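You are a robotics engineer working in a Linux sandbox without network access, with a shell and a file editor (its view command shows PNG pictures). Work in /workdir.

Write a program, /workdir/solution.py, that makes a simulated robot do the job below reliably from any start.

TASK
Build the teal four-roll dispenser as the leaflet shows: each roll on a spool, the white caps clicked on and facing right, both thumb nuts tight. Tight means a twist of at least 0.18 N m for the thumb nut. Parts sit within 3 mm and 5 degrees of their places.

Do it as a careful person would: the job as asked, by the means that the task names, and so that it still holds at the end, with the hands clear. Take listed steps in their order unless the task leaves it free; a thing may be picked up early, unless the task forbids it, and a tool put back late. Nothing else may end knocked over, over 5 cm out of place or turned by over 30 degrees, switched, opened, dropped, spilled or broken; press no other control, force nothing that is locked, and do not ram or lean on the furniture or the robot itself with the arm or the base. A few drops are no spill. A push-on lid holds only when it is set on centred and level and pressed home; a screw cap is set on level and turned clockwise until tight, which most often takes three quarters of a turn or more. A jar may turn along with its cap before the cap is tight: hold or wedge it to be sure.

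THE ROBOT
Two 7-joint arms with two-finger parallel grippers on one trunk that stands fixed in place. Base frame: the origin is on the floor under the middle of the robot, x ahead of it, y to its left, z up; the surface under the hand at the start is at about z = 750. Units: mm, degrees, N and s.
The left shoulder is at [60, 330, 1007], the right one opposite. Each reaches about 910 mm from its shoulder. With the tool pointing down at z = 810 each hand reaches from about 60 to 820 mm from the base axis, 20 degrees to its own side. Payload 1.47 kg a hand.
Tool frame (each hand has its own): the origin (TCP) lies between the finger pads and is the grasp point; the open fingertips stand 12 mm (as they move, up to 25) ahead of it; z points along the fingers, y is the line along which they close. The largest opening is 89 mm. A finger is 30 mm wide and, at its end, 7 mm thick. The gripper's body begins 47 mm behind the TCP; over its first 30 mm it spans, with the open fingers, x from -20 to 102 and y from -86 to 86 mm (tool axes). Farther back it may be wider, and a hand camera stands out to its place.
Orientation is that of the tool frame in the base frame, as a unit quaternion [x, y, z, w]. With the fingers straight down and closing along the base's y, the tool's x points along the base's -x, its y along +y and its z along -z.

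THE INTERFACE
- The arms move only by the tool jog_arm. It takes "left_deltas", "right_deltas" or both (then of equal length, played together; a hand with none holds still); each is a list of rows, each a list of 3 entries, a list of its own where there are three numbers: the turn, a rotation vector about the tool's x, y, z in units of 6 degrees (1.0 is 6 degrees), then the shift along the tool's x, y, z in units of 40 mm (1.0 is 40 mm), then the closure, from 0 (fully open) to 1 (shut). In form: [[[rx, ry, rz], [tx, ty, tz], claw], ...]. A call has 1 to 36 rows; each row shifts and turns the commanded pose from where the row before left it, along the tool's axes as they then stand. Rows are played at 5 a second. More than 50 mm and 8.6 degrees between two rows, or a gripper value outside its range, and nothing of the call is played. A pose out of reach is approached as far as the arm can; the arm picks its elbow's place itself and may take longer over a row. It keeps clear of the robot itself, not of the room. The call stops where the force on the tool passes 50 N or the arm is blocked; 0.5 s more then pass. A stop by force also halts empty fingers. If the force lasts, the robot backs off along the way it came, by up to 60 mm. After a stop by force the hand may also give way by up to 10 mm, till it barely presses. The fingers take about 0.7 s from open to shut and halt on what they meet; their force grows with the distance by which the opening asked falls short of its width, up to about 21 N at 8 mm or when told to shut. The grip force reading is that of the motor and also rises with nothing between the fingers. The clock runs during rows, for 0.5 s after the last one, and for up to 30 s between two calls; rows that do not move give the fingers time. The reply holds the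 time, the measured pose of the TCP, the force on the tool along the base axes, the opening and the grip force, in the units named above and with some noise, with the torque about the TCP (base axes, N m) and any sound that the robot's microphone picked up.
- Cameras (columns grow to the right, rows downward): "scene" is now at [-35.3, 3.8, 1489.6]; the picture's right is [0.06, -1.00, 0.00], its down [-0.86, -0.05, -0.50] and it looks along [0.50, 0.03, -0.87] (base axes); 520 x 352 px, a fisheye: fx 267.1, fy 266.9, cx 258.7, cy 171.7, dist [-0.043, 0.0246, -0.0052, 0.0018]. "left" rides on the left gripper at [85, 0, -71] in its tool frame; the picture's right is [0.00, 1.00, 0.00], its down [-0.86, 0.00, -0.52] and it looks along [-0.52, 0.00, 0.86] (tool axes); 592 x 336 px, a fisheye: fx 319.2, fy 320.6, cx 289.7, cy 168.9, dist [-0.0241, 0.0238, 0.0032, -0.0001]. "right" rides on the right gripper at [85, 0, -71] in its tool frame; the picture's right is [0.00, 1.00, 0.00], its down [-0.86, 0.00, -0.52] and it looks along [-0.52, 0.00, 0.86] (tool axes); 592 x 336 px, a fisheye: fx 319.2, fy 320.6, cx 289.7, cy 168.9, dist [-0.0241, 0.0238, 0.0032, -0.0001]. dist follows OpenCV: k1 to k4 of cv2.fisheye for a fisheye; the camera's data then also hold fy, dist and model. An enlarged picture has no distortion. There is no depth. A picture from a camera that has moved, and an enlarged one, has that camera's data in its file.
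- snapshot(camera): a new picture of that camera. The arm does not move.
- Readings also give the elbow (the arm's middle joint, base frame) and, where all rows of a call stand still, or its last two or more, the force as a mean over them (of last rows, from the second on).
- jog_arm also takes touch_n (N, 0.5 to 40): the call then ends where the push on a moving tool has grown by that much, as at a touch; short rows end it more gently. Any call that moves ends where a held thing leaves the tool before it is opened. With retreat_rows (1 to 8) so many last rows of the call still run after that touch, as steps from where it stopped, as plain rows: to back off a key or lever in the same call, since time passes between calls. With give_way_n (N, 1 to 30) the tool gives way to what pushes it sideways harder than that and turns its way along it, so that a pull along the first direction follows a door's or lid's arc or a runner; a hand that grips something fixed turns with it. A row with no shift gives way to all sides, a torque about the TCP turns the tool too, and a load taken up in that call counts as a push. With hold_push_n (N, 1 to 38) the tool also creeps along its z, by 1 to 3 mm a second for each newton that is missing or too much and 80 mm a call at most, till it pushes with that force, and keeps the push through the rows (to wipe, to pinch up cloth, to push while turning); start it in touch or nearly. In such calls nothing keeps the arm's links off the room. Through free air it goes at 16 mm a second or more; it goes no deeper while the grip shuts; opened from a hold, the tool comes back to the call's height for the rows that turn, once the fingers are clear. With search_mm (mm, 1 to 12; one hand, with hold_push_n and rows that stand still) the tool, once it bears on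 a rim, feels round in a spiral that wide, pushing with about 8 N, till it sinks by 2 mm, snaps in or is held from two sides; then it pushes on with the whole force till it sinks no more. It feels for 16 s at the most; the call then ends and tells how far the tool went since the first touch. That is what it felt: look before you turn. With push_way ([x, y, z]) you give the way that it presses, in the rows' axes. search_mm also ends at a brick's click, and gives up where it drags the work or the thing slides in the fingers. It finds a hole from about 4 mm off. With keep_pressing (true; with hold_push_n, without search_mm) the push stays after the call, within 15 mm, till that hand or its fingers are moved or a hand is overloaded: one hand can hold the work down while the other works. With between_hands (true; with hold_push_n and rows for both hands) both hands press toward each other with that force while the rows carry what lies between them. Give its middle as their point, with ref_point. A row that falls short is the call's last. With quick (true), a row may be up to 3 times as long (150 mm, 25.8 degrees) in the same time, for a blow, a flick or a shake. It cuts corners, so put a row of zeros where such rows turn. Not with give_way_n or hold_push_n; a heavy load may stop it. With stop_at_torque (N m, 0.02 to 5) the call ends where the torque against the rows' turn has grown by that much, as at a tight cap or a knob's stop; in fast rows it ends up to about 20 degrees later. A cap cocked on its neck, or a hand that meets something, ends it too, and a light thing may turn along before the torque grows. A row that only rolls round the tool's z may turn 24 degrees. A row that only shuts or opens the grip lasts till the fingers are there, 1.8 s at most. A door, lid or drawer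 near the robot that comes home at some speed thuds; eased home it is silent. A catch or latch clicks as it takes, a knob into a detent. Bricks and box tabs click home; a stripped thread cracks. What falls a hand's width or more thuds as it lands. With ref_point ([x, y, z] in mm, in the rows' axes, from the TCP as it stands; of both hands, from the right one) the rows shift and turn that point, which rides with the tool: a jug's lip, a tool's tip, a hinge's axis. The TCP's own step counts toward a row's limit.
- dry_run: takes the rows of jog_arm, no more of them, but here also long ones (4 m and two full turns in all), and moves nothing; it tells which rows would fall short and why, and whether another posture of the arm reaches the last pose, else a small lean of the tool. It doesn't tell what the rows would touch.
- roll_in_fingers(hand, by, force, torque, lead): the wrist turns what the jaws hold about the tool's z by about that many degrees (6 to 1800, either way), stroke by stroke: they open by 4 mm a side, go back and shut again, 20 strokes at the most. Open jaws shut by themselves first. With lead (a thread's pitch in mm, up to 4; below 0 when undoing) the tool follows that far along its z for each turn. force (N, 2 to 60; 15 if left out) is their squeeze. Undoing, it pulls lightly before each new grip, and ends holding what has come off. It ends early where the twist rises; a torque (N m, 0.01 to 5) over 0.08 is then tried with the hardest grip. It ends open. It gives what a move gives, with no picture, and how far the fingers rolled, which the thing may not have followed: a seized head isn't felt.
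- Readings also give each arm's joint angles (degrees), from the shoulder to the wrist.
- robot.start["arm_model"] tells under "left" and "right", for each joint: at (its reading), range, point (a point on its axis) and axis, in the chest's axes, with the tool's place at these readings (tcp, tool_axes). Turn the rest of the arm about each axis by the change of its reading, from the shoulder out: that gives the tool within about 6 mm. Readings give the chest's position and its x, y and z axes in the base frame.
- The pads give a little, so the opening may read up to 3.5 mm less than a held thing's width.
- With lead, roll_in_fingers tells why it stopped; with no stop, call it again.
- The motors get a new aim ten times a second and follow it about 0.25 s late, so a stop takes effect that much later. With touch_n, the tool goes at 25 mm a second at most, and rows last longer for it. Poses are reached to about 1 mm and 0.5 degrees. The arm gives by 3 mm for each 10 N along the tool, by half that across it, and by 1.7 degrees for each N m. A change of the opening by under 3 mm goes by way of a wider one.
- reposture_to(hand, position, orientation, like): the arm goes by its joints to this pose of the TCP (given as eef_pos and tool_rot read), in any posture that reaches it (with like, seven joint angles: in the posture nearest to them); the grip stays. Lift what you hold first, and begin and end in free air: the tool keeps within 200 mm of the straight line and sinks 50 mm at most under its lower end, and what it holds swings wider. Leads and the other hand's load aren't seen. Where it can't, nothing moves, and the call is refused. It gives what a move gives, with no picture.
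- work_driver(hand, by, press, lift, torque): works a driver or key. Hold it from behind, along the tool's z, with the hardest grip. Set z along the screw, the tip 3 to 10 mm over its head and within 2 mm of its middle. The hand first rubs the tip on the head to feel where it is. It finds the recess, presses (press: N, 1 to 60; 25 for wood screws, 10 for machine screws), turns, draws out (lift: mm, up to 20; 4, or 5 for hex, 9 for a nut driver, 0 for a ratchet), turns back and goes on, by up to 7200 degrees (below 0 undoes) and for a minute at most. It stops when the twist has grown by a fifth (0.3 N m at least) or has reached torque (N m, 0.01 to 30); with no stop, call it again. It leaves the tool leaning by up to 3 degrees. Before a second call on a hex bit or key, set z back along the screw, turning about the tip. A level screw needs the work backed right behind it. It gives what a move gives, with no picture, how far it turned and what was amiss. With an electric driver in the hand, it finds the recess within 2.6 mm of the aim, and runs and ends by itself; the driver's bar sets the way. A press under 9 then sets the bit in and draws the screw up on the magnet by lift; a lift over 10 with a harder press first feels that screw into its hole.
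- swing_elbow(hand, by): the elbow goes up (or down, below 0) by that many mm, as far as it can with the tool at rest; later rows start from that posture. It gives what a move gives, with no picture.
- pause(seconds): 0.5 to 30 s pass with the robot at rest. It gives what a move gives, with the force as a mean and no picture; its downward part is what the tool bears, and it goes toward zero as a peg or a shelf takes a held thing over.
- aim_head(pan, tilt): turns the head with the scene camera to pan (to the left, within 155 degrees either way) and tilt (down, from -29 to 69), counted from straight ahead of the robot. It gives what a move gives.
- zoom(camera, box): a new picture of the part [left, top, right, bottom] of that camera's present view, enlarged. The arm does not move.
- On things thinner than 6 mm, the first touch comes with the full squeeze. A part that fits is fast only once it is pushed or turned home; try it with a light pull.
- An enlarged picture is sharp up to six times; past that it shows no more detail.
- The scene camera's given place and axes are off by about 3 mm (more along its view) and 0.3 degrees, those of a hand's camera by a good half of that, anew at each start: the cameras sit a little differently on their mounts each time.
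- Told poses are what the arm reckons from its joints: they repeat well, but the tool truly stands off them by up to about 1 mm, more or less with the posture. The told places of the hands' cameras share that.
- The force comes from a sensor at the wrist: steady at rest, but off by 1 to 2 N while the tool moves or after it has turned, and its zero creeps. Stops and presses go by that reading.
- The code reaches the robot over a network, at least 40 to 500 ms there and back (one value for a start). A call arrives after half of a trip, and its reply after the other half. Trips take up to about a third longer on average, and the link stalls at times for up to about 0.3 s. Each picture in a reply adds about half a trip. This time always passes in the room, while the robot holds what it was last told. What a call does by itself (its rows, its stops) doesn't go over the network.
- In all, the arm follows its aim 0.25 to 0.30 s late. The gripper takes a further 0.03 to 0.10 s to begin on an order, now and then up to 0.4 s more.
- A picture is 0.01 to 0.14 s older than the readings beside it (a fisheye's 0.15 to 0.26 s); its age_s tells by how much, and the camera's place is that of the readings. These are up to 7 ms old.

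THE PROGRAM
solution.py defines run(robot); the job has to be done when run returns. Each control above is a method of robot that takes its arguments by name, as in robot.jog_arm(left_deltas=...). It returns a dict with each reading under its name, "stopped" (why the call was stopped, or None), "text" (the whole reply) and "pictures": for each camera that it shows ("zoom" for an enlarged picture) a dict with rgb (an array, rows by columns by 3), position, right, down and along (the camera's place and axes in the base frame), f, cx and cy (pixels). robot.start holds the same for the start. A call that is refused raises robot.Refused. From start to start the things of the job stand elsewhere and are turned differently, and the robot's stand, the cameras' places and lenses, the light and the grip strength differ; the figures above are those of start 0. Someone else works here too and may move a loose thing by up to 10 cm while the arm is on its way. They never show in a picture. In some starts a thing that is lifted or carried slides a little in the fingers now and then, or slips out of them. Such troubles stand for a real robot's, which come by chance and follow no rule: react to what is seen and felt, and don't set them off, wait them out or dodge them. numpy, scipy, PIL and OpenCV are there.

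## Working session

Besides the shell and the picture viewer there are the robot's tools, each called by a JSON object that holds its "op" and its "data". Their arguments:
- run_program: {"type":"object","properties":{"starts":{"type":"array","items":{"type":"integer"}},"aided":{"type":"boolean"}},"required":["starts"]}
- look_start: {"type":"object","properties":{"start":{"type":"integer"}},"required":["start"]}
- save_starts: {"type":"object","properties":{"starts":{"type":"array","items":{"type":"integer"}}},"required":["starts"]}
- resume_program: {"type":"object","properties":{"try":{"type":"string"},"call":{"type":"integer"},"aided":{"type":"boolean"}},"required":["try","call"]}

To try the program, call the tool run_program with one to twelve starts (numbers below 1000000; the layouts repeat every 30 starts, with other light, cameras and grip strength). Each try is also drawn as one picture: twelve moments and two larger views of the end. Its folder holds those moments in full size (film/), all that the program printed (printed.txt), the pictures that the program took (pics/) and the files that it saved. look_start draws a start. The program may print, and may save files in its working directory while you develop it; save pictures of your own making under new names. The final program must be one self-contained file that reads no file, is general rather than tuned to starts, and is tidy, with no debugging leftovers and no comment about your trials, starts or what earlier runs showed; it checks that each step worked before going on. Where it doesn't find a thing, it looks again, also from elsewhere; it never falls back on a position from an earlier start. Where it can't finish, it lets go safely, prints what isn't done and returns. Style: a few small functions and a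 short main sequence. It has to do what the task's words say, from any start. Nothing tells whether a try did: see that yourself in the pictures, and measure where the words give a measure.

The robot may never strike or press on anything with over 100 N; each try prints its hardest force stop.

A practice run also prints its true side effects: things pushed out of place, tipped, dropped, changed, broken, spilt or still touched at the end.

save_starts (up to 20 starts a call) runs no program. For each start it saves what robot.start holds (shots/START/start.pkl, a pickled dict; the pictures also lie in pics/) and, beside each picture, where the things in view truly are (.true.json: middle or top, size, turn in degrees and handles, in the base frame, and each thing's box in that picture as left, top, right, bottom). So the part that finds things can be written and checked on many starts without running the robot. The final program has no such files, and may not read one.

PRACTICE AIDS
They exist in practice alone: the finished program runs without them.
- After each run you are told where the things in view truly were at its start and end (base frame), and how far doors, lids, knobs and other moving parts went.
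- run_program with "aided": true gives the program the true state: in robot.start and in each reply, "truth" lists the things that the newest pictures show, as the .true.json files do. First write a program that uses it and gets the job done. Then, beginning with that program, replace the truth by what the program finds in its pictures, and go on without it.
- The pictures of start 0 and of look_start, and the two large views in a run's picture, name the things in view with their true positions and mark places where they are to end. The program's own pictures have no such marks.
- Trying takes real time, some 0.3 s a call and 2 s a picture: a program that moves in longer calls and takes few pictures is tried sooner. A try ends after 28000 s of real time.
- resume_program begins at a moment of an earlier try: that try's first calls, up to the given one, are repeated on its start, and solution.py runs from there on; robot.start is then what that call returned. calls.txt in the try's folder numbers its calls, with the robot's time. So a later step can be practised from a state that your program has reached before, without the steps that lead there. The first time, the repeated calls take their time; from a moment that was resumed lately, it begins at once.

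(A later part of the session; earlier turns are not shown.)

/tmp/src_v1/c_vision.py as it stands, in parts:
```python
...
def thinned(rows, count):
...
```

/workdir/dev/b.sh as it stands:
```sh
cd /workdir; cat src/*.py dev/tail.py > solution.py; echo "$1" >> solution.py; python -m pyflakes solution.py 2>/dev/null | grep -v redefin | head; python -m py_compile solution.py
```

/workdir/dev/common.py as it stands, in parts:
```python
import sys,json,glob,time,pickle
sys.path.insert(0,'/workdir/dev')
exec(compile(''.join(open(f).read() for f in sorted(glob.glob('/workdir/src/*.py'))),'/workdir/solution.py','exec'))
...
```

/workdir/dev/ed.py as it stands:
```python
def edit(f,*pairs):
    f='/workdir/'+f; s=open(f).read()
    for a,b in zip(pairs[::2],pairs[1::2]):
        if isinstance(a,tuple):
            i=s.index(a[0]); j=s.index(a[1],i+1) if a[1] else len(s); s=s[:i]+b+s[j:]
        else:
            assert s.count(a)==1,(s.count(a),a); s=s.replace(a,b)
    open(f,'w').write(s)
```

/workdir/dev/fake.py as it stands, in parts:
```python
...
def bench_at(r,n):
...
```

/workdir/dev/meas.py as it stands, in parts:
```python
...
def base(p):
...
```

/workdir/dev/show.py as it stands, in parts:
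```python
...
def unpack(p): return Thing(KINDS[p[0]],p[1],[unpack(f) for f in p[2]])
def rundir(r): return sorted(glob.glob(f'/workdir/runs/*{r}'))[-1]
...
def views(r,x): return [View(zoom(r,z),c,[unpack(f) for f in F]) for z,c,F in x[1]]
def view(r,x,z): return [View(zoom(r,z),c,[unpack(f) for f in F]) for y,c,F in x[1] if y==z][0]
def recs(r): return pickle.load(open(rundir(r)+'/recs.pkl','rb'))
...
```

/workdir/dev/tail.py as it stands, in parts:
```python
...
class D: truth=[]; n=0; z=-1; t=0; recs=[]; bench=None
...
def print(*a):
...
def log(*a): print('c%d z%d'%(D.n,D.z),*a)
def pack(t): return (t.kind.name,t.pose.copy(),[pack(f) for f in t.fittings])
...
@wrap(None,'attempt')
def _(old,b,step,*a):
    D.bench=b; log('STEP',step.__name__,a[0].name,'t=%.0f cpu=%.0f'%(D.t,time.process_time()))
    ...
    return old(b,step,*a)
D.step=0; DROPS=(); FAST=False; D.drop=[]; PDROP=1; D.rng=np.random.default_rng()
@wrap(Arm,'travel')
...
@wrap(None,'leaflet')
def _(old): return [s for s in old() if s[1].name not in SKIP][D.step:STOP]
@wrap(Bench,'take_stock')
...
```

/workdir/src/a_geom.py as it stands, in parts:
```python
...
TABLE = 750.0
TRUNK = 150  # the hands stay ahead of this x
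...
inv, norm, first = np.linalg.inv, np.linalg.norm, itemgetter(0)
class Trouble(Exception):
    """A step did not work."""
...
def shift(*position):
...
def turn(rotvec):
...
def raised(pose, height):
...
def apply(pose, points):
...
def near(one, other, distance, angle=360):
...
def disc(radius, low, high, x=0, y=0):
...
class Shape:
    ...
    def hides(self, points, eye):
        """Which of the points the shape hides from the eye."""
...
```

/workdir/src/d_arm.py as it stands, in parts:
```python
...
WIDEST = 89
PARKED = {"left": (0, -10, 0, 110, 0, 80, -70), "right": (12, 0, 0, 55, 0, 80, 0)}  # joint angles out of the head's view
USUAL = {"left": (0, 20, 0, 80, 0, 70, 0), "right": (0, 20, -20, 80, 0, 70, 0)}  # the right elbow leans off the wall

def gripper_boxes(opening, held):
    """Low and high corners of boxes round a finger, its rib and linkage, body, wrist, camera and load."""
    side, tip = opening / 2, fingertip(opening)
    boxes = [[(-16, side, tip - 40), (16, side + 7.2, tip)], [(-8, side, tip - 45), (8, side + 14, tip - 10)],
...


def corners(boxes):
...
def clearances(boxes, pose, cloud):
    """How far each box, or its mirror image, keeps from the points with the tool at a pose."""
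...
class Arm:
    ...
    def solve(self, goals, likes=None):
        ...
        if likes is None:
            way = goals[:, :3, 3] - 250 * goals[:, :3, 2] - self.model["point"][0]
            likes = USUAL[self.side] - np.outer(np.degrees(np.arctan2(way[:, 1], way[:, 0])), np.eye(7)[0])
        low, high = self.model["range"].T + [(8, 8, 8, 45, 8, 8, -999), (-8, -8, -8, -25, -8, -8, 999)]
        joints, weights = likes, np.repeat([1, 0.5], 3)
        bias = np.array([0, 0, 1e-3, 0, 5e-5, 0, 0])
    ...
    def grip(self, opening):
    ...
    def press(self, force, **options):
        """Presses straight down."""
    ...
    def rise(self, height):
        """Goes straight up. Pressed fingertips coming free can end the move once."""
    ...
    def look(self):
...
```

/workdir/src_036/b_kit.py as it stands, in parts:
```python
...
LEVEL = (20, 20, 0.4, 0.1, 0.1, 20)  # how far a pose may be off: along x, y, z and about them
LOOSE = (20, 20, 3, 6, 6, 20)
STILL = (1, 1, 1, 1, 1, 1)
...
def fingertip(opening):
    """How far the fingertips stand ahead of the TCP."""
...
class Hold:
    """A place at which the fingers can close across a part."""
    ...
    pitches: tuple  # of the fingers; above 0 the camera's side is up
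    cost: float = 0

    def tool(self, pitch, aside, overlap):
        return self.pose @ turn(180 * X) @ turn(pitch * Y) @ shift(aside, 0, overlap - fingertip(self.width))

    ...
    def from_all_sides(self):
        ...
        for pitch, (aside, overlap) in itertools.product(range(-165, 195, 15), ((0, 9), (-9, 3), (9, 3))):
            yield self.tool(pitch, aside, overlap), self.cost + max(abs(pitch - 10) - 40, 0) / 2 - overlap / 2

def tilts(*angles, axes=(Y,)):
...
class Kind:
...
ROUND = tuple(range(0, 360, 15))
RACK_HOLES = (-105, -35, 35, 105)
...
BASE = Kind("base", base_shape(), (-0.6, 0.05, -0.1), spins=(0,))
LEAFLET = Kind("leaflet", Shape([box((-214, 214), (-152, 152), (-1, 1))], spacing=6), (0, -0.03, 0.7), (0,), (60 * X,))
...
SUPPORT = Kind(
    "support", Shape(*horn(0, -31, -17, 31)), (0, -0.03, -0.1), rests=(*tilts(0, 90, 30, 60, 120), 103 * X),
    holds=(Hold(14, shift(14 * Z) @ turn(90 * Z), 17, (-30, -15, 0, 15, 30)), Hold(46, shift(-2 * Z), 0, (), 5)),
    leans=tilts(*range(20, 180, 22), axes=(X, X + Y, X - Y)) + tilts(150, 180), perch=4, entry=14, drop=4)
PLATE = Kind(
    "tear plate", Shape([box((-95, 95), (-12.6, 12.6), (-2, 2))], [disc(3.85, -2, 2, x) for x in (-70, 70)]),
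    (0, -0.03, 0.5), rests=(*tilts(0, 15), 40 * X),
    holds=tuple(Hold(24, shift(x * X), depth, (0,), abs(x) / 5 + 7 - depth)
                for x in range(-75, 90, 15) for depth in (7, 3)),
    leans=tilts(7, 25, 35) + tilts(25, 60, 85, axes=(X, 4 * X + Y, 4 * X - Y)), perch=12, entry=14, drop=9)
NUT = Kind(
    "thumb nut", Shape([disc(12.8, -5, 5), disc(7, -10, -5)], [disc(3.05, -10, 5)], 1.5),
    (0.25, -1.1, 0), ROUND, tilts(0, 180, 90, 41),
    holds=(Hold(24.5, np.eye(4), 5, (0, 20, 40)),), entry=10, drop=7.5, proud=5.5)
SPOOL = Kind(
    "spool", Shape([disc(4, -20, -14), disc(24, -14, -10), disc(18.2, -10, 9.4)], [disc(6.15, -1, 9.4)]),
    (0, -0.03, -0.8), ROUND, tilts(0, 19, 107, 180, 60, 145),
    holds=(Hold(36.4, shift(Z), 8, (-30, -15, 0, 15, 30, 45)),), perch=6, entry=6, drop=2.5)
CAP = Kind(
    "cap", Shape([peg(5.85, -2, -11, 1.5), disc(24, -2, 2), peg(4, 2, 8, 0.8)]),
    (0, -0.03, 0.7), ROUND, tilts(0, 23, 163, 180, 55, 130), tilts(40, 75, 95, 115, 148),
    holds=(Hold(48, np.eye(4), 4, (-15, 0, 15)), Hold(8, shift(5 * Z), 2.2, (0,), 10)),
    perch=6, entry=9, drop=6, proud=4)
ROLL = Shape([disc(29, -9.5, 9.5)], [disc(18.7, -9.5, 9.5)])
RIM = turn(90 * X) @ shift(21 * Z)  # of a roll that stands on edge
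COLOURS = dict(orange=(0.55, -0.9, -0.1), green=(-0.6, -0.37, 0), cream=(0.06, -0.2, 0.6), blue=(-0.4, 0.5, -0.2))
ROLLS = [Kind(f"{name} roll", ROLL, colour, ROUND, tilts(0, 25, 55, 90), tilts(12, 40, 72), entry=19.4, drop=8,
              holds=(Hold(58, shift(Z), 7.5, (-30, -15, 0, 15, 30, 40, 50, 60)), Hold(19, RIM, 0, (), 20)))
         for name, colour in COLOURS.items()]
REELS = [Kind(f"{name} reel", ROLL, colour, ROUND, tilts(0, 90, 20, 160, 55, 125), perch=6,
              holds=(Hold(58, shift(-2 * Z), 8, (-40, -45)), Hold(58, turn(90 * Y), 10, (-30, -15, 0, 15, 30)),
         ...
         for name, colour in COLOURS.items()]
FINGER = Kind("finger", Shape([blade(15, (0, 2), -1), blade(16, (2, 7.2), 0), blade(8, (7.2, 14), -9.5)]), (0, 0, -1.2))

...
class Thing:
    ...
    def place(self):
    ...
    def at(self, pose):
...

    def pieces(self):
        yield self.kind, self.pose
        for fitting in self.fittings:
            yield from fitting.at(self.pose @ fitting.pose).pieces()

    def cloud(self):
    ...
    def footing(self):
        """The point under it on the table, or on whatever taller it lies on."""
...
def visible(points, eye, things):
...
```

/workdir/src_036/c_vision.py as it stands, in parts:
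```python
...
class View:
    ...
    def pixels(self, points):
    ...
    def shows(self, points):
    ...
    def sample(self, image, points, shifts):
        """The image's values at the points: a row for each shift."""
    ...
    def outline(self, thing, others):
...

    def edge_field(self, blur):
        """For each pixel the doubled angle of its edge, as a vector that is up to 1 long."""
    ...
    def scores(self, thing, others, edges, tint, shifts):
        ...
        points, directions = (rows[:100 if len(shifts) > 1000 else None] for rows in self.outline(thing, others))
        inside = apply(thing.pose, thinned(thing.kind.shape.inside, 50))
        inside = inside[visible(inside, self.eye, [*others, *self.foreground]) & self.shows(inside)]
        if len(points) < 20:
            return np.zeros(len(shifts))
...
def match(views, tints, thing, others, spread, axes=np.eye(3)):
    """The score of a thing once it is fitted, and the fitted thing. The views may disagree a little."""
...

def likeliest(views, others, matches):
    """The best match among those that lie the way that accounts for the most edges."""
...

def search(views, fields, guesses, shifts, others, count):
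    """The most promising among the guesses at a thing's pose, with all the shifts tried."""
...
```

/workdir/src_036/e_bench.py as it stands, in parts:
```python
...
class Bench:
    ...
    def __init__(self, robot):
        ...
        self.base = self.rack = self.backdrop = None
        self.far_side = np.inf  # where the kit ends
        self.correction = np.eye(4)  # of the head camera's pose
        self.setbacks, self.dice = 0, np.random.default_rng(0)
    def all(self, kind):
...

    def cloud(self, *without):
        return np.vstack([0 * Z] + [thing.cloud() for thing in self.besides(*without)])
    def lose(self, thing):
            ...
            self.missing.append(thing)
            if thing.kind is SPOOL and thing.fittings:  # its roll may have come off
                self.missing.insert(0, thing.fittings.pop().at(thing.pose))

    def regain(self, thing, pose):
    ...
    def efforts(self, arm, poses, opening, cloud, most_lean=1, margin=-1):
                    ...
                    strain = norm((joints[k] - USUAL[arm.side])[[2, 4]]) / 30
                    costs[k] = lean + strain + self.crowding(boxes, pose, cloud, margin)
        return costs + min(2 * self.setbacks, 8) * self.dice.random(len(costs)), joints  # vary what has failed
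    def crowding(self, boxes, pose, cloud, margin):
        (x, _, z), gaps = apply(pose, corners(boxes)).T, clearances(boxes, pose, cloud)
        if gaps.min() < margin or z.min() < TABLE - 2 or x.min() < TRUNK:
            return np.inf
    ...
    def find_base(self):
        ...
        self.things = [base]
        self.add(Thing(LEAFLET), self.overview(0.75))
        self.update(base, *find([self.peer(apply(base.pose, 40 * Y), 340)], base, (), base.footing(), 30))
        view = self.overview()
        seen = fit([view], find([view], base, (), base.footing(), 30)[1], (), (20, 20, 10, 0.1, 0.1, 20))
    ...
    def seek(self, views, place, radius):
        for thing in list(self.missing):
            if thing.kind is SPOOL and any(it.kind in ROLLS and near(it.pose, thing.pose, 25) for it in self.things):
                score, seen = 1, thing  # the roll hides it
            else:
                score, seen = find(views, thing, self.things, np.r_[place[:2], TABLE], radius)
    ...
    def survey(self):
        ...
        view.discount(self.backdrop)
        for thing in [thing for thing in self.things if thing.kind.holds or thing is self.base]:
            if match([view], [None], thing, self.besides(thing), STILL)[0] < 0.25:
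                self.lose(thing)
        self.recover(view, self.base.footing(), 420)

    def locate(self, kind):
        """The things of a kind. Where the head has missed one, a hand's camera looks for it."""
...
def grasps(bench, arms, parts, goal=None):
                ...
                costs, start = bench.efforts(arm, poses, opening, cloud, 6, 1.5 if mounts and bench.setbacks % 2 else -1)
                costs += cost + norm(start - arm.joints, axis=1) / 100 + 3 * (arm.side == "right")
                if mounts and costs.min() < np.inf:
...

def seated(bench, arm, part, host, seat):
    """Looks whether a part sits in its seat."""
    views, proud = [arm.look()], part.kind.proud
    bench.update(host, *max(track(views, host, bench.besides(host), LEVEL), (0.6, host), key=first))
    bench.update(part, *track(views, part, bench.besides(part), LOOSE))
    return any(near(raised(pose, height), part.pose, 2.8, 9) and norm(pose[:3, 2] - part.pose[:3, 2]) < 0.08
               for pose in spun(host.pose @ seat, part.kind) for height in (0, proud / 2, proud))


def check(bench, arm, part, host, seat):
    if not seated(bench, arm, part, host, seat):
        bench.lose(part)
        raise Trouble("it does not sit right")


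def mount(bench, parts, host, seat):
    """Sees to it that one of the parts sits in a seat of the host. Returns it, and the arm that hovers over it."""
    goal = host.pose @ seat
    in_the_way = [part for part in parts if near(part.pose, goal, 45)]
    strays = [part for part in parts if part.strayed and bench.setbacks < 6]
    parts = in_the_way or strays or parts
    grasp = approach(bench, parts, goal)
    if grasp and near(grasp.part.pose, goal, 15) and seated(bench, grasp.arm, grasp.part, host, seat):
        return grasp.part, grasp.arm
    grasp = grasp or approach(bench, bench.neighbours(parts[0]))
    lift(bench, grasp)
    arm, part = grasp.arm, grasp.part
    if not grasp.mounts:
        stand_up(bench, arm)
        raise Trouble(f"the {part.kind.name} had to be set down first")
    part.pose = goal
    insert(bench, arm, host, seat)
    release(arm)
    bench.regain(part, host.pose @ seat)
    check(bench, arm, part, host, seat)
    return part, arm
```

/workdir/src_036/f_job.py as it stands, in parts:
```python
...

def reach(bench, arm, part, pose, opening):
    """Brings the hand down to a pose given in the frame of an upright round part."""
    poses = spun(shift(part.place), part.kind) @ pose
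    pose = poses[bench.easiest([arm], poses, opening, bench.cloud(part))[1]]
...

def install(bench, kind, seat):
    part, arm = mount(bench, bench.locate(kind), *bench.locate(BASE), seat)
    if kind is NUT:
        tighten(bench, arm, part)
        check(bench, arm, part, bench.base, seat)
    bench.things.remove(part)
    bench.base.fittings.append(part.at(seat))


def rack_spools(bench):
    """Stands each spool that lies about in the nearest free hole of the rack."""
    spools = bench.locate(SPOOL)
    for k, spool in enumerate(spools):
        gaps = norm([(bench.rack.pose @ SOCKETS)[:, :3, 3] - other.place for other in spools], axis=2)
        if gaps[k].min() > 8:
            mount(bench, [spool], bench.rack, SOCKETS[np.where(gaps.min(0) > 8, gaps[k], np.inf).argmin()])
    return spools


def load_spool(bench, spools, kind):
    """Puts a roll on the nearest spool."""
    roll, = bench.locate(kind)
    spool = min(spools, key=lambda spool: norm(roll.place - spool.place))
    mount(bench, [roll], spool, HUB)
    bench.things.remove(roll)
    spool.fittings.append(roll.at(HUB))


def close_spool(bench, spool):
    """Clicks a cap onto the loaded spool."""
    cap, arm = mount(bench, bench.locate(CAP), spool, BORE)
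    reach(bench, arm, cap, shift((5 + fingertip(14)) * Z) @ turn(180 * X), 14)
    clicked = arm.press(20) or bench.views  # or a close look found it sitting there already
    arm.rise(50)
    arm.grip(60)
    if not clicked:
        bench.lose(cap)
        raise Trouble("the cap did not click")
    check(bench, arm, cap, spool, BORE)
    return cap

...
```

```bash
cd /workdir && cat > /tmp/e2.py <<'E'
import sys; sys.path.insert(0,'/workdir/dev')
from ed import edit
edit('src/d_arm.py',
('            way = goals[:, :3, 3] - 250','        joints, weights = likes'),
'''            x, y, _ = (goals[:, :3, 3] - 250 * goals[:, :3, 2] - self.model["point"][0]).T
            likes = np.tile(np.array(USUAL[self.side], float), (len(goals), 1))
            likes[:, 0] += np.degrees(np.arctan2(y, x)) * self.model["axis"][0, 2]
        low, high = self.model["range"].T + JOINT_MARGINS
''',
('PARKED = ','\n\ndef gripper_boxes'),
'''PARKED = {"left": (0, -10, 0, 110, 0, 80, -70), "right": (12, 0, 0, 55, 0, 80, 0)}  # out of the head's view
USUAL = {"left": (0, 20, 0, 80, 0, 70, 0), "right": (20, 20, -20, 80, 0, 70, 0)}  # the right elbow leans off the wall
JOINT_MARGINS = [(8, 80, 8, 45, 8, 8, -999), (-8, -8, -8, -25, -8, -8, 999)]  # at the low and high end of each range
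''')
edit('src/b_kit.py',
'''    cost: float = 0

    def tool''','''    cost: float = 0
    rights: bool = True  # whether a fallen part can be set upright by it

    def tool''',
'''            yield self.tool(pitch, aside, overlap), self.cost + max(abs(pitch - 10) - 40, 0) / 2 - overlap / 2''',
'''            if self.rights:
                yield self.tool(pitch, aside, overlap), self.cost + max(abs(pitch - 10) - 40, 0) / 2 - overlap / 2''',
('REELS = [','FINGER = '),
'''REEL_HOLDS = (Hold(58, shift(-2 * Z), 8, (-40, -45)), Hold(27.4, RIM, 0, (), 20),
              Hold(58, turn(90 * Y), 10, (-30, -15, 0, 15, 30), rights=False),
              Hold(58, turn(180 * Y), 9, (45, 55), rights=False))
REELS = [Kind(f"{name} reel", ROLL, colour, ROUND, tilts(0, 90, 20, 160, 55, 125), perch=6, holds=REEL_HOLDS,
              entry=30, drop=4) for name, colour in COLOURS.items()]
''',
'''    def pieces(self):
        yield self.kind, self.pose
        for fitting in self.fittings:
            yield from fitting.at(self.pose @ fitting.pose).pieces()
''','''    def fitted(self):
        return [fitting.at(self.pose @ fitting.pose) for fitting in self.fittings]

    def pieces(self):
        yield self.kind, self.pose
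        for fitting in self.fitted():
            yield from fitting.pieces()
''')
edit('src/c_vision.py',
'''        inside = apply(thing.pose, thinned(thing.kind.shape.inside, 50))
        inside = inside[visible(inside, self.eye, [*others, *self.foreground]) & self.shows(inside)]
''','''        inside = self.showing(thing, [*others, *thing.fitted()])
''',
'''    def edge_field(self, blur):''','''    def showing(self, thing, others):
        """Points in a thing that no other hides."""
        inside = apply(thing.pose, thinned(thing.kind.shape.inside, 50))
        return inside[visible(inside, self.eye, [*others, *self.foreground]) & self.shows(inside)]

    def edge_field(self, blur):''')
edit('src/e_bench.py',
'''            if thing.kind is SPOOL and thing.fittings:  # its roll may have come off
                self.missing.insert(0, thing.fittings.pop().at(thing.pose))
''','',
'''    def cloud(self, *without):''','''    def covered(self, thing):
        return any(it.kind.holds and near(it.pose, thing.pose, 30) and it.place[2] > thing.place[2] - 2
                   for it in self.besides(thing))

    def cloud(self, *without):''',
'costs[k] = lean + strain + self.crowding','costs[k] = arm.handicap + lean + strain + self.crowding',
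' + 3 * (arm.side == "right")','',
'''        (x, _, z), gaps = apply(pose, corners(boxes)).T, clearances(boxes, pose, cloud)
        if gaps.min() < margin or z.min() < TABLE - 2 or x.min() < TRUNK:''',
'''        (x, y, z), gaps = apply(pose, corners(boxes)).T, clearances(boxes, pose, cloud)
        if gaps.min() < margin or x.min() < TRUNK or y.min() < self.wall + 20 or z.min() < TABLE - 2:''',
'        self.far_side = np.inf  # where the kit ends\n','        self.far_side, self.wall = np.inf, -np.inf  # the x at which the kit ends, and the y behind the leaflet\n',
'''        self.add(Thing(LEAFLET), self.overview(0.75))
''','''        self.add(Thing(LEAFLET), self.overview(0.75))
        self.wall = self.cloud()[:, 1].min()
''',
'''            if thing.kind is SPOOL and any(it.kind in ROLLS and near(it.pose, thing.pose, 25) for it in self.things):
                score, seen = 1, thing  # the roll hides it
''','''            if thing.kind is SPOOL and self.covered(thing):
                score, seen = 1, thing
''',
'''        for thing in [thing for thing in self.things if thing.kind.holds or thing is self.base]:
            if match([view], [None], thing, self.besides(thing), STILL)[0] < 0.25:''',
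'''        self.recover(view, self.base.footing(), 420)
        for thing in [thing for thing in self.things if thing.kind.holds or thing is self.base]:
            if not self.covered(thing) and match([view], [None], thing, self.besides(thing), STILL)[0] < 0.25:''')
E
python /tmp/e2.py; cat dev/common.py; python - <<'E'
import sys; sys.path.insert(0,'/workdir/dev')
from fake import *
for r in ('032_start28','032_start4','031_start26','031_start9','030_start14'):
    try:
        n=min(int(os.path.basename(f)[5:-4]) for f in glob.glob(rundir(r)+'/state*')); b=bench_at(r,n); L=b.all(LEAFLET)[0].cloud(); print(r,b.base.place,L.min(0),L.max(0))
    except Exception as e: print(r,repr(e))
E
ls runs | tail -30 | tr '\n' ' '
```

```text
import sys,json,glob,time,pickle
sys.path.insert(0,'/workdir/dev')
exec(compile(''.join(open(f).read() for f in sorted(glob.glob('/workdir/src/*.py'))),'/workdir/solution.py','exec'))
from PIL import Image
from truths import truth
np.set_printoptions(precision=2,suppress=True,linewidth=170)
def load(f):
    c=json.load(open(f[:-3]+'json')); c['rgb']=np.array(Image.open(f).convert('RGB')); return c
STARTS=(0,2,8,9,12,14,17,20,22,25,28,29)
def survey_pics(s): return [load(f) for f in sorted(glob.glob(f'/workdir/runs/011_start{s}/pics/*zoom.png'))]
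def overlay(rgb,view,things,others=(),scale=2,col=(255,0,0)):
    im=cv2.resize(rgb,None,fx=scale,fy=scale,interpolation=cv2.INTER_CUBIC)
    for t in things:
        for u in view.pixels(t.outline(view.eye,[o for o in (*things,*others) if o is not t])[0]):
            if abs(u).max()<3000: cv2.circle(im,tuple(((u+.5)*scale*16-8).astype(int).tolist()),12,col,-1,cv2.LINE_AA,4)
    return im
def sheet(ims,cols,width=1900,out='/workdir/pics/m.png'):
    s=width//cols; ims=[cv2.resize(i,(s,s),interpolation=cv2.INTER_AREA) for i in ims]; ims+=[ims[0]*0]*(-len(ims)%cols)
    Image.fromarray(np.vstack([np.hstack(ims[i:i+cols]) for i in range(0,len(ims),cols)])).save(out)
032_start28 [ 535.21 -108.99  749.9 ] [ 395.42 -445.28  749.85] [ 827.89 -279.35 1014.31]
032_start4 [ 534.96 -159.27  749.87] [ 421.63 -434.33  749.82] [ 865.37 -230.25 1014.37]
031_start26 IndexError('list index out of range')
031_start9 ValueError('min() iterable argument is empty')
030_start14 IndexError('list index out of range')
017_start0 018_start0 019_start0 020_start0 021_start0 022_start0 023_start0 024_start0 025_start0 026_start0 027_start0 028_start14 028_start2 028_start28 028_start9 029_start2 029_start9 030_start9 031_start9 032_start28 032_start4 033_start26 033_start8 034_start12 034_start17 035_start11 035_start25 036_start11 037_start0 037_start11 
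```

```bash
cd /workdir && sed -i 's/y.min() < self.wall + 20/y.min() < self.wall/' src/e_bench.py && cat > dev/vote.py <<'E'
from show import *
def vote(V,reel,others):
    out=[]
    for v in V:
        for f,(sign,z) in zip(reel.fitted(),((-1,-13.9),(1,1.9))):
            P=apply(f.pose,np.vstack([disc(r,z+sign*.3,z+sign*.3)[::2] for r in (10,15,20)]+[disc(24.2,z-2*sign,z-2*sign)[::2]]))
            P=P[visible(P,v.eye,[reel,*others,*v.foreground])&v.shows(P)]
            out.append((sign,len(P),v.sample(v.colours[...,2].copy(),P,np.zeros((1,3))).mean() if len(P) else 0))
    return out
for r in sys.argv[1:]:
    last=None
    for x in recs(r):
        if 'reel' not in x[3][0] or x[6]<.45 or x[0]==last or not x[1][0][2]: continue
        last=x[0]; t=unpack(x[7]); o=vote(views(r,x),t,[unpack(o) for o in x[4]])
        n=sum(k[1] for k in o); print(r[4:],x[0],x[2][0],'%.1f'%t.pose[2,2],'%.2f'%(sum(k[0]*k[1]*np.clip(k[2]+.15,-.5,.5) for k in o)/(n+20)),*['%s%d:%.1f'%('sc'[k[0]>0],*k[1:]) for k in o],end=' | ')
    print()
E
python dev/vote.py 032_start4 035_start25 034_start17
```

```text
Traceback (most recent call last):
  File "/workdir/dev/vote.py", line 14, in <module>
    last=x[0]; t=unpack(x[7]); o=vote(views(r,x),t,[unpack(o) for o in x[4]])
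                                      ~~~~~^^^^^
  File "/workdir/dev/show.py", line 7, in views
    def views(r,x): return [View(zoom(r,z),c,[unpack(f) for f in F]) for z,c,F in x[1]]
                                                                         ^^^^^
ValueError: too many values to unpack (expected 3)
```

```bash
cd /workdir && python dev/vote.py 035_start25 034_start17 2>&1 | tail -5
```

```text
start25 43 t 1.0 0.43 s0:0.0 c114:0.6 | start25 46 f -1.0 0.39 s122:-0.5 c0:0.0 s121:-0.7 c0:0.0 | start25 47 t -1.0 0.26 s122:-0.5 c0:0.0 s121:-0.7 c0:0.0 s120:-0.1 c0:0.0 | start25 50 f -1.0 0.41 s123:-0.6 c0:0.0 s123:-0.6 c0:0.0 | start25 51 t -1.0 0.45 s123:-0.6 c0:0.0 s123:-0.6 c0:0.0 s120:-0.8 c0:0.0 | start25 54 f -1.0 0.33 s125:-0.4 c0:0.0 s121:-0.7 c0:0.0 | start25 55 t -1.0 0.38 s124:-0.4 c0:0.0 s122:-0.7 c0:0.0 s117:-0.7 c0:0.0 | start25 56 t -1.0 0.29 s125:-0.4 c0:0.0 s122:-0.7 c0:0.0 s120:-0.4 c0:0.0 | start25 59 f 1.0 -0.44 s0:0.0 c129:-0.6 s0:0.0 c122:-0.7 | start25 60 t 1.0 -0.41 s0:0.0 c144:-0.6 s0:0.0 c122:-0.7 s0:0.0 c112:-0.5 | start25 61 t -0.0 -0.35 s19:0.5 c26:-1.0 | start25 62 t -0.0 -0.37 s25:0.4 c34:-0.9 | start25 83 t 1.0 0.42 s0:0.0 c113:0.7 | start25 86 f -0.4 0.33 s113:-0.4 c21:-0.2 s121:-0.8 c0:0.0 | start25 87 t -0.4 0.35 s112:-0.4 c22:-0.2 s121:-0.8 c0:0.0 s120:-0.5 c0:0.0 | start25 88 t 0.0 0.43 s117:-0.7 c0:0.0 | start25 89 t -0.0 0.34 s44:-0.8 c0:0.0 | start25 112 t 1.0 0.42 s0:0.0 c112:0.7 | start25 115 f 1.0 0.46 s0:0.0 c123:0.6 s0:0.0 c123:0.7 | start25 116 t 1.0 0.47 s0:0.0 c123:0.6 s0:0.0 c122:0.7 s0:0.0 c111:0.7 | start25 117 t -0.0 0.09 s19:-0.4 c23:-0.1 | start25 118 t 0.0 0.28 s23:-0.4 c42:0.3 | start25 235 t 1.0 0.43 s0:0.0 c116:0.5 | start25 238 f -1.0 -0.46 s123:0.4 c0:0.0 s122:0.5 c0:0.0 | start25 239 t -1.0 -0.47 s123:0.4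 c0:0.0 s121:0.6 c0:0.0 s117:0.5 c0:0.0 | start25 242 f -0.0 -0.40 s25:0.5 c42:-0.9 s39:0.2 c34:-1.2 | start25 243 t 0.0 -0.45 s25:0.5 c49:-0.9 s34:0.2 c39:-1.2 s113:0.5 c0:0.0 | start25 244 t -0.0 -0.43 s116:0.5 c0:0.0 | start25 245 t -0.0 -0.39 s68:0.4 c0:0.0 | 
start17 51 t 1.0 0.42 s0:0.0 c113:0.7 | start17 54 f 1.0 0.46 s0:0.0 c122:0.6 s0:0.0 c123:0.6 | start17 55 t 1.0 0.47 s0:0.0 c123:0.6 s0:0.0 c122:0.7 s0:0.0 c111:0.7 | start17 56 t -0.0 0.10 s19:-0.5 c23:-0.2 | start17 57 t -0.0 0.24 s25:-0.6 c25:0.1 | start17 77 t 1.0 0.42 s0:0.0 c113:0.8 | start17 80 f 1.0 0.46 s0:0.0 c123:0.5 s0:0.0 c121:0.6 | start17 81 t 1.0 0.47 s0:0.0 c122:0.5 s0:0.0 c122:0.6 s0:0.0 c111:0.9 | start17 82 t -0.0 0.10 s19:-0.5 c23:-0.2 | start17 83 t -0.0 0.25 s24:-0.5 c24:0.2 | 
```

```bash
cd /workdir && cat > /tmp/e3.py <<'E'
import sys; sys.path.insert(0,'/workdir/dev')
from ed import edit
edit('src/c_vision.py',
'''    def edge_field(self, blur):''','''    def whiteness(self, thing, others):
        columns, rows = self.pixels(self.showing(thing, others)).astype(int).T
        return (2 * self.colours[rows, columns, 2] + 0.3).clip(-1, 1)

    def edge_field(self, blur):''',
('def likeliest(','def search('),
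'''def reversed_reel(views, reel, others):
    """Whether the pictures show the dark spool where the white cap should be."""
    roll, (spool, cap) = Thing(reel.kind, reel.pose), reel.fitted()
    votes = np.hstack([view.whiteness(spool, [roll, cap, *others]) for view in views]
                      + [-view.whiteness(cap, [roll, spool, *others]) for view in views])
    return votes.sum() > 0.3 * len(votes) + 2


def likeliest(views, others, matches):
    """The best match among those that lie the way that accounts for the most edges."""
    edges = [score * sum(len(view.outline(thing, others)[0]) for view in views) ** 0.4 for score, thing in matches]
    axis = matches[np.argmax(edges)][1].pose[:3, 2]
    score, thing = max((it for it in matches if it[1].pose[:3, 2] @ axis > 0.7), key=first)
    if thing.kind in REELS and reversed_reel(views, thing, others):
        thing = thing.at(thing.pose @ turn(180 * X))
    return score, thing


''')
edit('src/e_bench.py',
('def seated(',''),
'''def seated(bench, arm, part, host, seat):
    """Looks whether a part sits in its seat."""
    views, others, proud = [arm.look()], bench.besides(part), part.kind.proud
    if not bench.covered(host):
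        bench.update(host, *max(track(views, host, bench.besides(host), LEVEL), (0.6, host), key=first))
    bench.update(part, *likeliest(views, others, [track(views, part, others, LOOSE)]))
    return any(near(raised(pose, height), part.pose, 2.8, 9) and norm(pose[:3, 2] - part.pose[:3, 2]) < 0.08
               for pose in spun(host.pose @ seat, part.kind) for height in (0, proud / 2, proud))


def check(bench, arm, part, host, seat):
    if not seated(bench, arm, part, host, seat):
        bench.lose(part)
        raise Trouble("it does not sit right")


def carry(bench, grasp, host, seat):
    """Takes a part to its seat, or, where the grasp won't do for that, to where a better one can be had."""
    lift(bench, grasp)
    arm, part = grasp.arm, grasp.part
    if not grasp.mounts:
        stand_up(bench, arm)
        raise Trouble(f"the {part.kind.name} had to be set down first")
    part.pose = host.pose @ seat
    insert(bench, arm, host, seat)
    release(arm)
    bench.regain(part, host.pose @ seat)
    check(bench, arm, part, host, seat)


def mount(bench, parts, host, seat):
    """Sees to it that one of the parts sits in a seat of the host. Returns it, and the arm that hovers over it."""
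    goal = host.pose @ seat
    in_the_way = [part for part in parts if near(part.pose, goal, 45)]
    strays = [part for part in parts if part.strayed and bench.setbacks < 6]
    parts = in_the_way or strays or parts
    grasp = approach(bench, parts, goal)
    if not (grasp and near(grasp.part.pose, goal, 15) and seated(bench, grasp.arm, grasp.part, host, seat)):
        grasp = grasp or approach(bench, bench.neighbours(parts[0]))
        carry(bench, grasp, host, seat)
    grasp.part.pose, grasp.part.strayed = host.pose @ seat, False
    return grasp.part, grasp.arm
''')
edit('src/f_job.py',
('BAYS = ','\n\ndef reach'),
'''BAYS = [shift(x + 0.2, 0, 56.2) @ turn(-90 * Y) for x in (64.5, 21.5, -21.5, -64.5)]  # from the left, facing the rail
SOCKETS = [shift(x, 0, 26) for x in RACK_HOLES]  # of the spools, in their rack's frame
HUB = shift(-0.5 * Z)  # of a roll, in its spool's frame
BORE = shift(11.9 * Z)  # of a cap, in its roll's frame
''',
('def install(',''),
'''def install(bench, kind, seat):
    """Mounts a part on the base."""
    bench.survey()
    part, arm = mount(bench, bench.locate(kind), *bench.locate(BASE), seat)
    if kind is NUT:
        tighten(bench, arm, part)
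        check(bench, arm, part, bench.base, seat)
    bench.things.remove(part)
    bench.base.fittings.append(part.at(seat))


def rack_spools(bench):
    """Stands each spool that lies about in the nearest free hole of the rack."""
    spools = bench.locate(SPOOL)
    for k, spool in enumerate(spools):
        gaps = norm([(bench.rack.pose @ SOCKETS)[:, :3, 3] - other.place for other in spools], axis=2)
        if gaps[k].min() > 8 or spool.strayed and not bench.covered(spool):
            mount(bench, [spool], bench.rack, SOCKETS[(gaps[k] + 999 * (np.delete(gaps, k, 0) < 8).any(0)).argmin()])
    return spools


def click_cap(bench, roll):
    """Puts a cap on the spool in a roll, and presses it home with the fingertips."""
    clicks = sum(arm.clicks for arm in bench.arms)
    cap, arm = mount(bench, bench.locate(CAP), roll, BORE)
    sat_there = bool(bench.views)
    reach(bench, arm, cap, shift((5 + fingertip(14)) * Z) @ turn(180 * X), 14)
    arm.press(20)
    arm.rise(50)
    arm.grip(60)
    if sum(arm.clicks for arm in bench.arms) == clicks and not sat_there:
        bench.lose(cap)
        raise Trouble("the cap did not click")
    check(bench, arm, cap, roll, BORE)
    return cap


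def build_reel(bench, reel_kind, roll_kind):
    """Puts a roll on the nearest spool in the rack, and a cap on that."""
    bench.survey()
    roll, = bench.locate(roll_kind)
    spool = min(rack_spools(bench), key=lambda spool: norm(roll.place - spool.place))
    if roll.strayed or not near(roll.pose, spool.pose, 5):
        mount(bench, [roll], spool, HUB)
    cap = click_cap(bench, roll)
    reel = Thing(reel_kind, roll.pose, [Thing(SPOOL, inv(HUB)), Thing(CAP, BORE)])
    bench.things = [*bench.besides(roll, spool, cap), reel]


def let_go(bench):
    """Puts down what a hand still holds, and takes the hands off the work."""
    for arm in bench.arms:
        if arm.held and (arm.taken_from is None or bench.setbacks > 2):
            stand_up(bench, arm)
        elif arm.held:
            set_down(bench, arm, arm.taken_from @ inv(arm.held.pose))
        elif arm.pose[2, 3] < TABLE + 100:
            release(arm)
    bench.park()


def attempt(bench, name, step, *arguments):
    """Tries a step till it works. Tells whether it did."""
    for bench.setbacks in range(TRIES):
        try:
            if bench.setbacks:
                let_go(bench)
            step(bench, *arguments)
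            return True
        except (Trouble, bench.robot.Refused, ValueError, cv2.error) as trouble:
            print(f"{name}: {trouble}")
    return False


def leaflet():
    """The steps, in the leaflet's order."""
    steps = [("finding the kit", Bench.take_stock)]
    steps += [(f"support {n}", install, SUPPORT, slot) for n, slot in enumerate(SLOTS, 1)]
    steps += [("tear plate", install, PLATE, RAIL)]
    steps += [(f"thumb nut {n}", install, NUT, stud) for n, stud in enumerate(STUDS, 1)]
    for roll, reel, bay in zip(ROLLS, REELS, BAYS):
        steps += [(f"making the {reel.name}", build_reel, reel, roll), (f"hanging the {reel.name}", install, reel, bay)]
    return steps


def run(robot):
    bench, steps = Bench(robot), leaflet()
    while steps and attempt(bench, *steps[0]):
        steps.pop(0)
    attempt(bench, "clearing the hands", let_go)
    print("Not done: " + ", ".join(map(first, steps)) if steps else "The dispenser is built.")
''')
edit('dev/tail.py',
('''def _(old,b,step,*a):''','''D.step=0;'''),
'''def _(old,b,name,*a):
    D.bench=b; log('STEP',name,'t=%.0f cpu=%.0f'%(D.t,time.process_time()))
    if b.things: pickle.dump(dict(things=[pack(t) for t in b.things],missing=[pack(t) for t in b.missing],b={k:v for k,v in vars(b).items() if k in('wall','far_side','correction')},arms=[x.correction for x in b.arms],step=D.step),open('state%d.pkl'%D.n,'wb'))
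    D.step+=1; D.drop=list(DROPS)
    return old(b,name,*a)
''',
"if s[1].name not in SKIP]","if not any(k in s[0] for k in SKIP)]")
E
python /tmp/e3.py; cat > dev/vote.py <<'E'
from show import *
for r in sys.argv[1:]:
    last=None
    for x in recs(r):
        if 'reel' not in x[3][0] or x[6]<.45 or x[0]==last or not x[1][0][2]: continue
        last=x[0]; t=unpack(x[7]); V=views(r,x); others=[unpack(o) for o in x[4]]
        roll, (spool, cap) = Thing(t.kind, t.pose), t.fitted()
        v=np.hstack([view.whiteness(spool, [roll, cap, *others]) for view in V]+ [-view.whiteness(cap, [roll, spool, *others]) for view in V])
        print(x[0],len(v),'%.2f'%v.mean(),int(reversed_reel(V,t,others)),end=' | ')
    print()
E
python dev/vote.py 035_start25 034_start17
```

```text
43 48 -1.00 0 | 46 94 -0.82 0 | 47 142 -0.48 0 | 50 96 -0.92 0 | 51 141 -0.94 0 | 54 92 -0.67 0 | 55 133 -0.77 0 | 56 142 -0.58 0 | 59 100 0.94 1 | 60 148 0.88 1 | 61 41 0.47 1 | 62 44 0.80 1 | 83 48 -0.86 0 | 86 72 -0.83 0 | 87 123 -0.81 0 | 88 50 -0.96 0 | 89 13 -1.00 0 | 112 48 -1.00 0 | 115 100 -0.99 0 | 116 148 -0.99 0 | 117 30 -0.62 0 | 118 63 -0.58 0 | 235 49 -1.00 0 | 238 96 0.98 1 | 239 141 0.99 1 | 242 101 0.46 1 | 243 159 0.62 1 | 244 46 1.00 1 | 245 25 0.90 1 | 
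51 48 -1.00 0 | 54 100 -0.98 0 | 55 149 -0.97 0 | 56 22 -0.51 0 | 57 37 -0.37 0 | 77 48 -0.99 0 | 80 100 -0.96 0 | 81 148 -0.97 0 | 82 25 -0.47 0 | 83 37 -0.42 0 | 
```

```bash
cd /workdir && cat > /tmp/e4.py <<'E'
import sys; sys.path.insert(0,'/workdir/dev')
from ed import edit
edit('src/e_bench.py',
'''    grasp.part.pose, grasp.part.strayed = host.pose @ seat, False
    return grasp.part, grasp.arm
''','''    part, goal = grasp.part, host.pose @ seat
    part.pose, part.strayed = shift((part.place - goal[:3, 3]) * (1, 1, part.kind.proud > 0)) @ goal, False
    return part, grasp.arm
''')
E
python /tmp/e4.py; sh dev/b.sh "FAST=True; SKIP=('nut',); DROPS=('cap','reel','roll'); PDROP=0.7"
```

```text
(no output)
```

{"op": "run_program", "data": {"starts": [14,11], "aided": true}}

```text
start 14: the program ran to its end; ended at 1697 s after 1053 calls; force stops 0; side effects: none; picture: runs/038_start14/film.png
truly, at the start (base frame, mm): reel support middle [762.0, -222.0, 785.0], turned 180.0 degrees; reel support middle [720.0, -222.0, 785.0], turned 180.0 degrees; reel support middle [678.0, -222.0, 785.0], turned 180.0 degrees; tape spool middle [640.0, 33.0, 771.0], turned 180.0 degrees; orange tape roll middle [697.0, -79.0, 759.0], turned -170.0 degrees; tape spool middle [570.0, 33.0, 771.0], turned 180.0 degrees; green tape roll middle [336.0, 24.0, 759.0], turned 35.0 degrees; tape spool middle [503.0, 9.0, 767.0], turned -79.0 degrees; cream tape roll middle [790.0, 31.0, 759.0], turned 120.0 degrees; tape spool middle [426.0, 64.0, 766.0], turned -42.0 degrees; blue tape roll middle [806.0, -87.0, 759.0], turned 146.0 degrees; tear plate middle [535.0, -39.0, 764.0], turned 180.0 degrees; spool cap middle [323.0, -57.0, 765.0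], turned 180.0 degrees; spool cap middle [323.0, -127.0, 765.0], turned 180.0 degrees; spool cap middle [323.0, -197.0, 765.0], turned 180.0 degrees; spool cap middle [315.0, -296.0, 761.0], turned -97.0 degrees
truly, at the end (base frame, mm): reel support middle [535.0, -209.0, 787.0], turned 179.0 degrees; reel support middle [578.0, -209.0, 787.0], turned -180.0 degrees; reel support middle [492.0, -209.0, 787.0], turned 180.0 degrees; tape spool middle [605.0, -209.0, 806.0], turned 90.0 degrees; orange tape roll middle [600.0, -209.0, 805.0], turned 90.0 degrees; tape spool middle [519.0, -208.0, 806.0], turned 90.0 degrees; green tape roll middle [557.0, -209.0, 805.0], turned -91.0 degrees; tape spool middle [475.0, -208.0, 806.0], turned -90.0 degrees; cream tape roll middle [513.0, -208.0, 805.0], turned 90.0 degrees; tape spool middle [562.0, -210.0, 806.0], turned 89.0 degrees; blue tape roll middle [470.0, -208.0, 805.0], turned -90.0 degrees; tear plate middle [534.0, -110.0, 807.0], turned 180.0 degrees; spool cap middle [503.0, -208.0, 806.0], turned 90.0 degrees; spool cap middle [546.0, -209.0, 806.0], turned 90.0 degrees; spool cap middle [590.0, -209.0, 806.0], turned 90.0 degrees; spool cap middle [460.0, -208.0, 806.0], turned 90.0 degrees

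start 11: the program ran to its end; ended at 2048 s after 1309 calls; force stops 0; side effects: none; picture: runs/038_start11/film.png
truly, at the start (base frame, mm): reel support middle [762.0, -172.0, 785.0], turned 180.0 degrees; reel support middle [720.0, -172.0, 785.0], turned 180.0 degrees; reel support middle [678.0, -172.0, 785.0], turned 180.0 degrees; tape spool middle [641.0, 126.0, 765.0], turned 158.0 degrees; orange tape roll middle [699.0, -84.0, 759.0], turned 91.0 degrees; tape spool middle [570.0, 83.0, 771.0], turned 180.0 degrees; green tape roll middle [338.0, 83.0, 759.0], turned -177.0 degrees; tape spool middle [500.0, 83.0, 771.0], turned 180.0 degrees; cream tape roll middle [813.0, 73.0, 759.0], turned -96.0 degrees; tape spool middle [430.0, 83.0, 771.0], turned 180.0 degrees; blue tape roll middle [796.0, -27.0, 759.0], turned -6.0 degrees; tear plate middle [501.0, 21.0, 764.0], turned -177.0 degrees; spool cap middle [323.0, -7.0, 765.0], turned 180.0 degrees; spool cap middle [323.0, -77.0, 765.0], turned 180.0 degrees; spool cap middle [323.0, -147.0, 765.0], turned 180.0 degrees; spool cap middle [312.0, -246.0, 761.0], turned -32.0 degrees
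truly, at the end (base frame, mm): reel support middle [535.0, -159.0, 787.0], turned -180.0 degrees; reel support middle [578.0, -159.0, 787.0], turned 180.0 degrees; reel support middle [492.0, -159.0, 787.0], turned 180.0 degrees; tape spool middle [604.0, -159.0, 806.0], turned 90.0 degrees; orange tape roll middle [599.0, -159.0, 805.0], turned 90.0 degrees; tape spool middle [518.0, -160.0, 806.0], turned -90.0 degrees; green tape roll middle [556.0, -159.0, 805.0], turned -90.0 degrees; tape spool middle [475.0, -159.0, 806.0], turned 90.0 degrees; cream tape roll middle [513.0, -160.0, 805.0], turned -90.0 degrees; tape spool middle [561.0, -159.0, 806.0], turned -90.0 degrees; blue tape roll middle [469.0, -159.0, 805.0], turned -90.0 degrees; tear plate middle [536.0, -60.0, 807.0], turned 180.0 degrees; spool cap middle [459.0, -159.0, 806.0], turned -90.0 degrees; spool cap middle [546.0, -159.0, 806.0], turned 90.0 degrees; spool cap middle [589.0, -159.0, 806.0], turned -90.0 degrees; spool cap middle [503.0, -160.0, 806.0], turned 90.0 degrees
```

```bash
cd /workdir; python dev/l.py 038
```

```text
== /038_start11 <c0 z-1 STEP finding kit t=0 cpu=1> <it does not sit right> | z31 spool 0.79 [639 82 776] t1 <it does not sit right> | z38 spool 0.82 [639 83 775] t1 
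c315 DROP cap [499 -66 851] | z47 cap 0.78 [512 -68 820] t3 
c436 DROP green roll [338 82 814] | z61 green roll 0.88 [339 82 759] t0 
c500 DROP cap [354 -38 800] 
c517 z67 repo [355.3 -45.3 922.1] F [-0.4 0.6 -0.3] w 88.8 POSTURE [29.9, 0.8, 21.0, 125.3, 3.0, 48.6, -25.8] [50.8 0.7 0.2 125.4 3.3 48.4 -26.2] | z69 cap 0.81 [356 -47 761] t24 
c579 DROP green reel [507 -43 880] | z78 green reel 0.82 [536 39 769] t177 R R <green reel SETDOWN> | z82 green reel 0.72 [726 6 777] t90 
c696 DROP cream roll [811 72 796] | z90 cream roll 0.92 [809 67 760] t0 
c760 DROP cap [400 -191 847] | z97 cap 0.83 [398 -200 761] t1 
c846 DROP cream reel [569 83 831 ] | z107 cream reel 0.87 [581 37 777] t136 <it does not go in> | z116 cream reel 0.85 [581 37 777] t135 <it does not go in> | z125 cream reel 0.86 [708 57 769] t14 <it tipped over in fingers> <stopped (left hand): held thing left tool; commanded pose is now measured one> | z133 blue roll 0.93 [747 12 759] t1 
c1137 DROP cap [439 43 813] | z140 cap 0.86 [435 -11 762] t3 R R <thumb nut SETDOWN> | z148 thumb nut 0.88 [656 0 759] t10 <The dispenser is built.> 
c1309 z156 END t=2048 cpu=419
== /038_start14 <c0 z-1 STEP finding kit t=0 cpu=1> R <it does not sit right> | z34 spool 0.79 [501 34 775] t0 
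c278 DROP orange roll [689 -40 829] | z42 orange roll 0.81 [690 -34 761] t1 
c349 DROP cap [633 28 850] | z49 cap 0.77 [635 85 760] t15 
c472 DROP green roll [336 23 791] | z65 green roll 0.91 [337 23 760] t1 
c573 DROP green reel [557 -207 853] <it tipped over in fingers> 
c577 SLIP | z77 green reel 0.64 [557 -209 804] t90 
c626 DROP cream roll [790 32 792] | z84 cream roll 0.91 [790 33 759] t1 <fingers did not close on it> | z88 cream roll 0.93 [705 37 761] t1 
c765 DROP cream reel [571 35 858] | z100 cream reel 0.87 [571 35 775] t1 
c846 DROP blue roll [619 -40 859] | z108 blue roll 0.93 [639 -15 759] t1 
c916 DROP cap [473 -149 859] | z116 cap 0.84 [477 -159 780] t1 
c995 DROP blue reel [528 -60 897] | z125 blue reel 0.74 [509 -10 778] t90 <The dispenser is built.> 
c1053 z128 END t=1697 cpu=312
```

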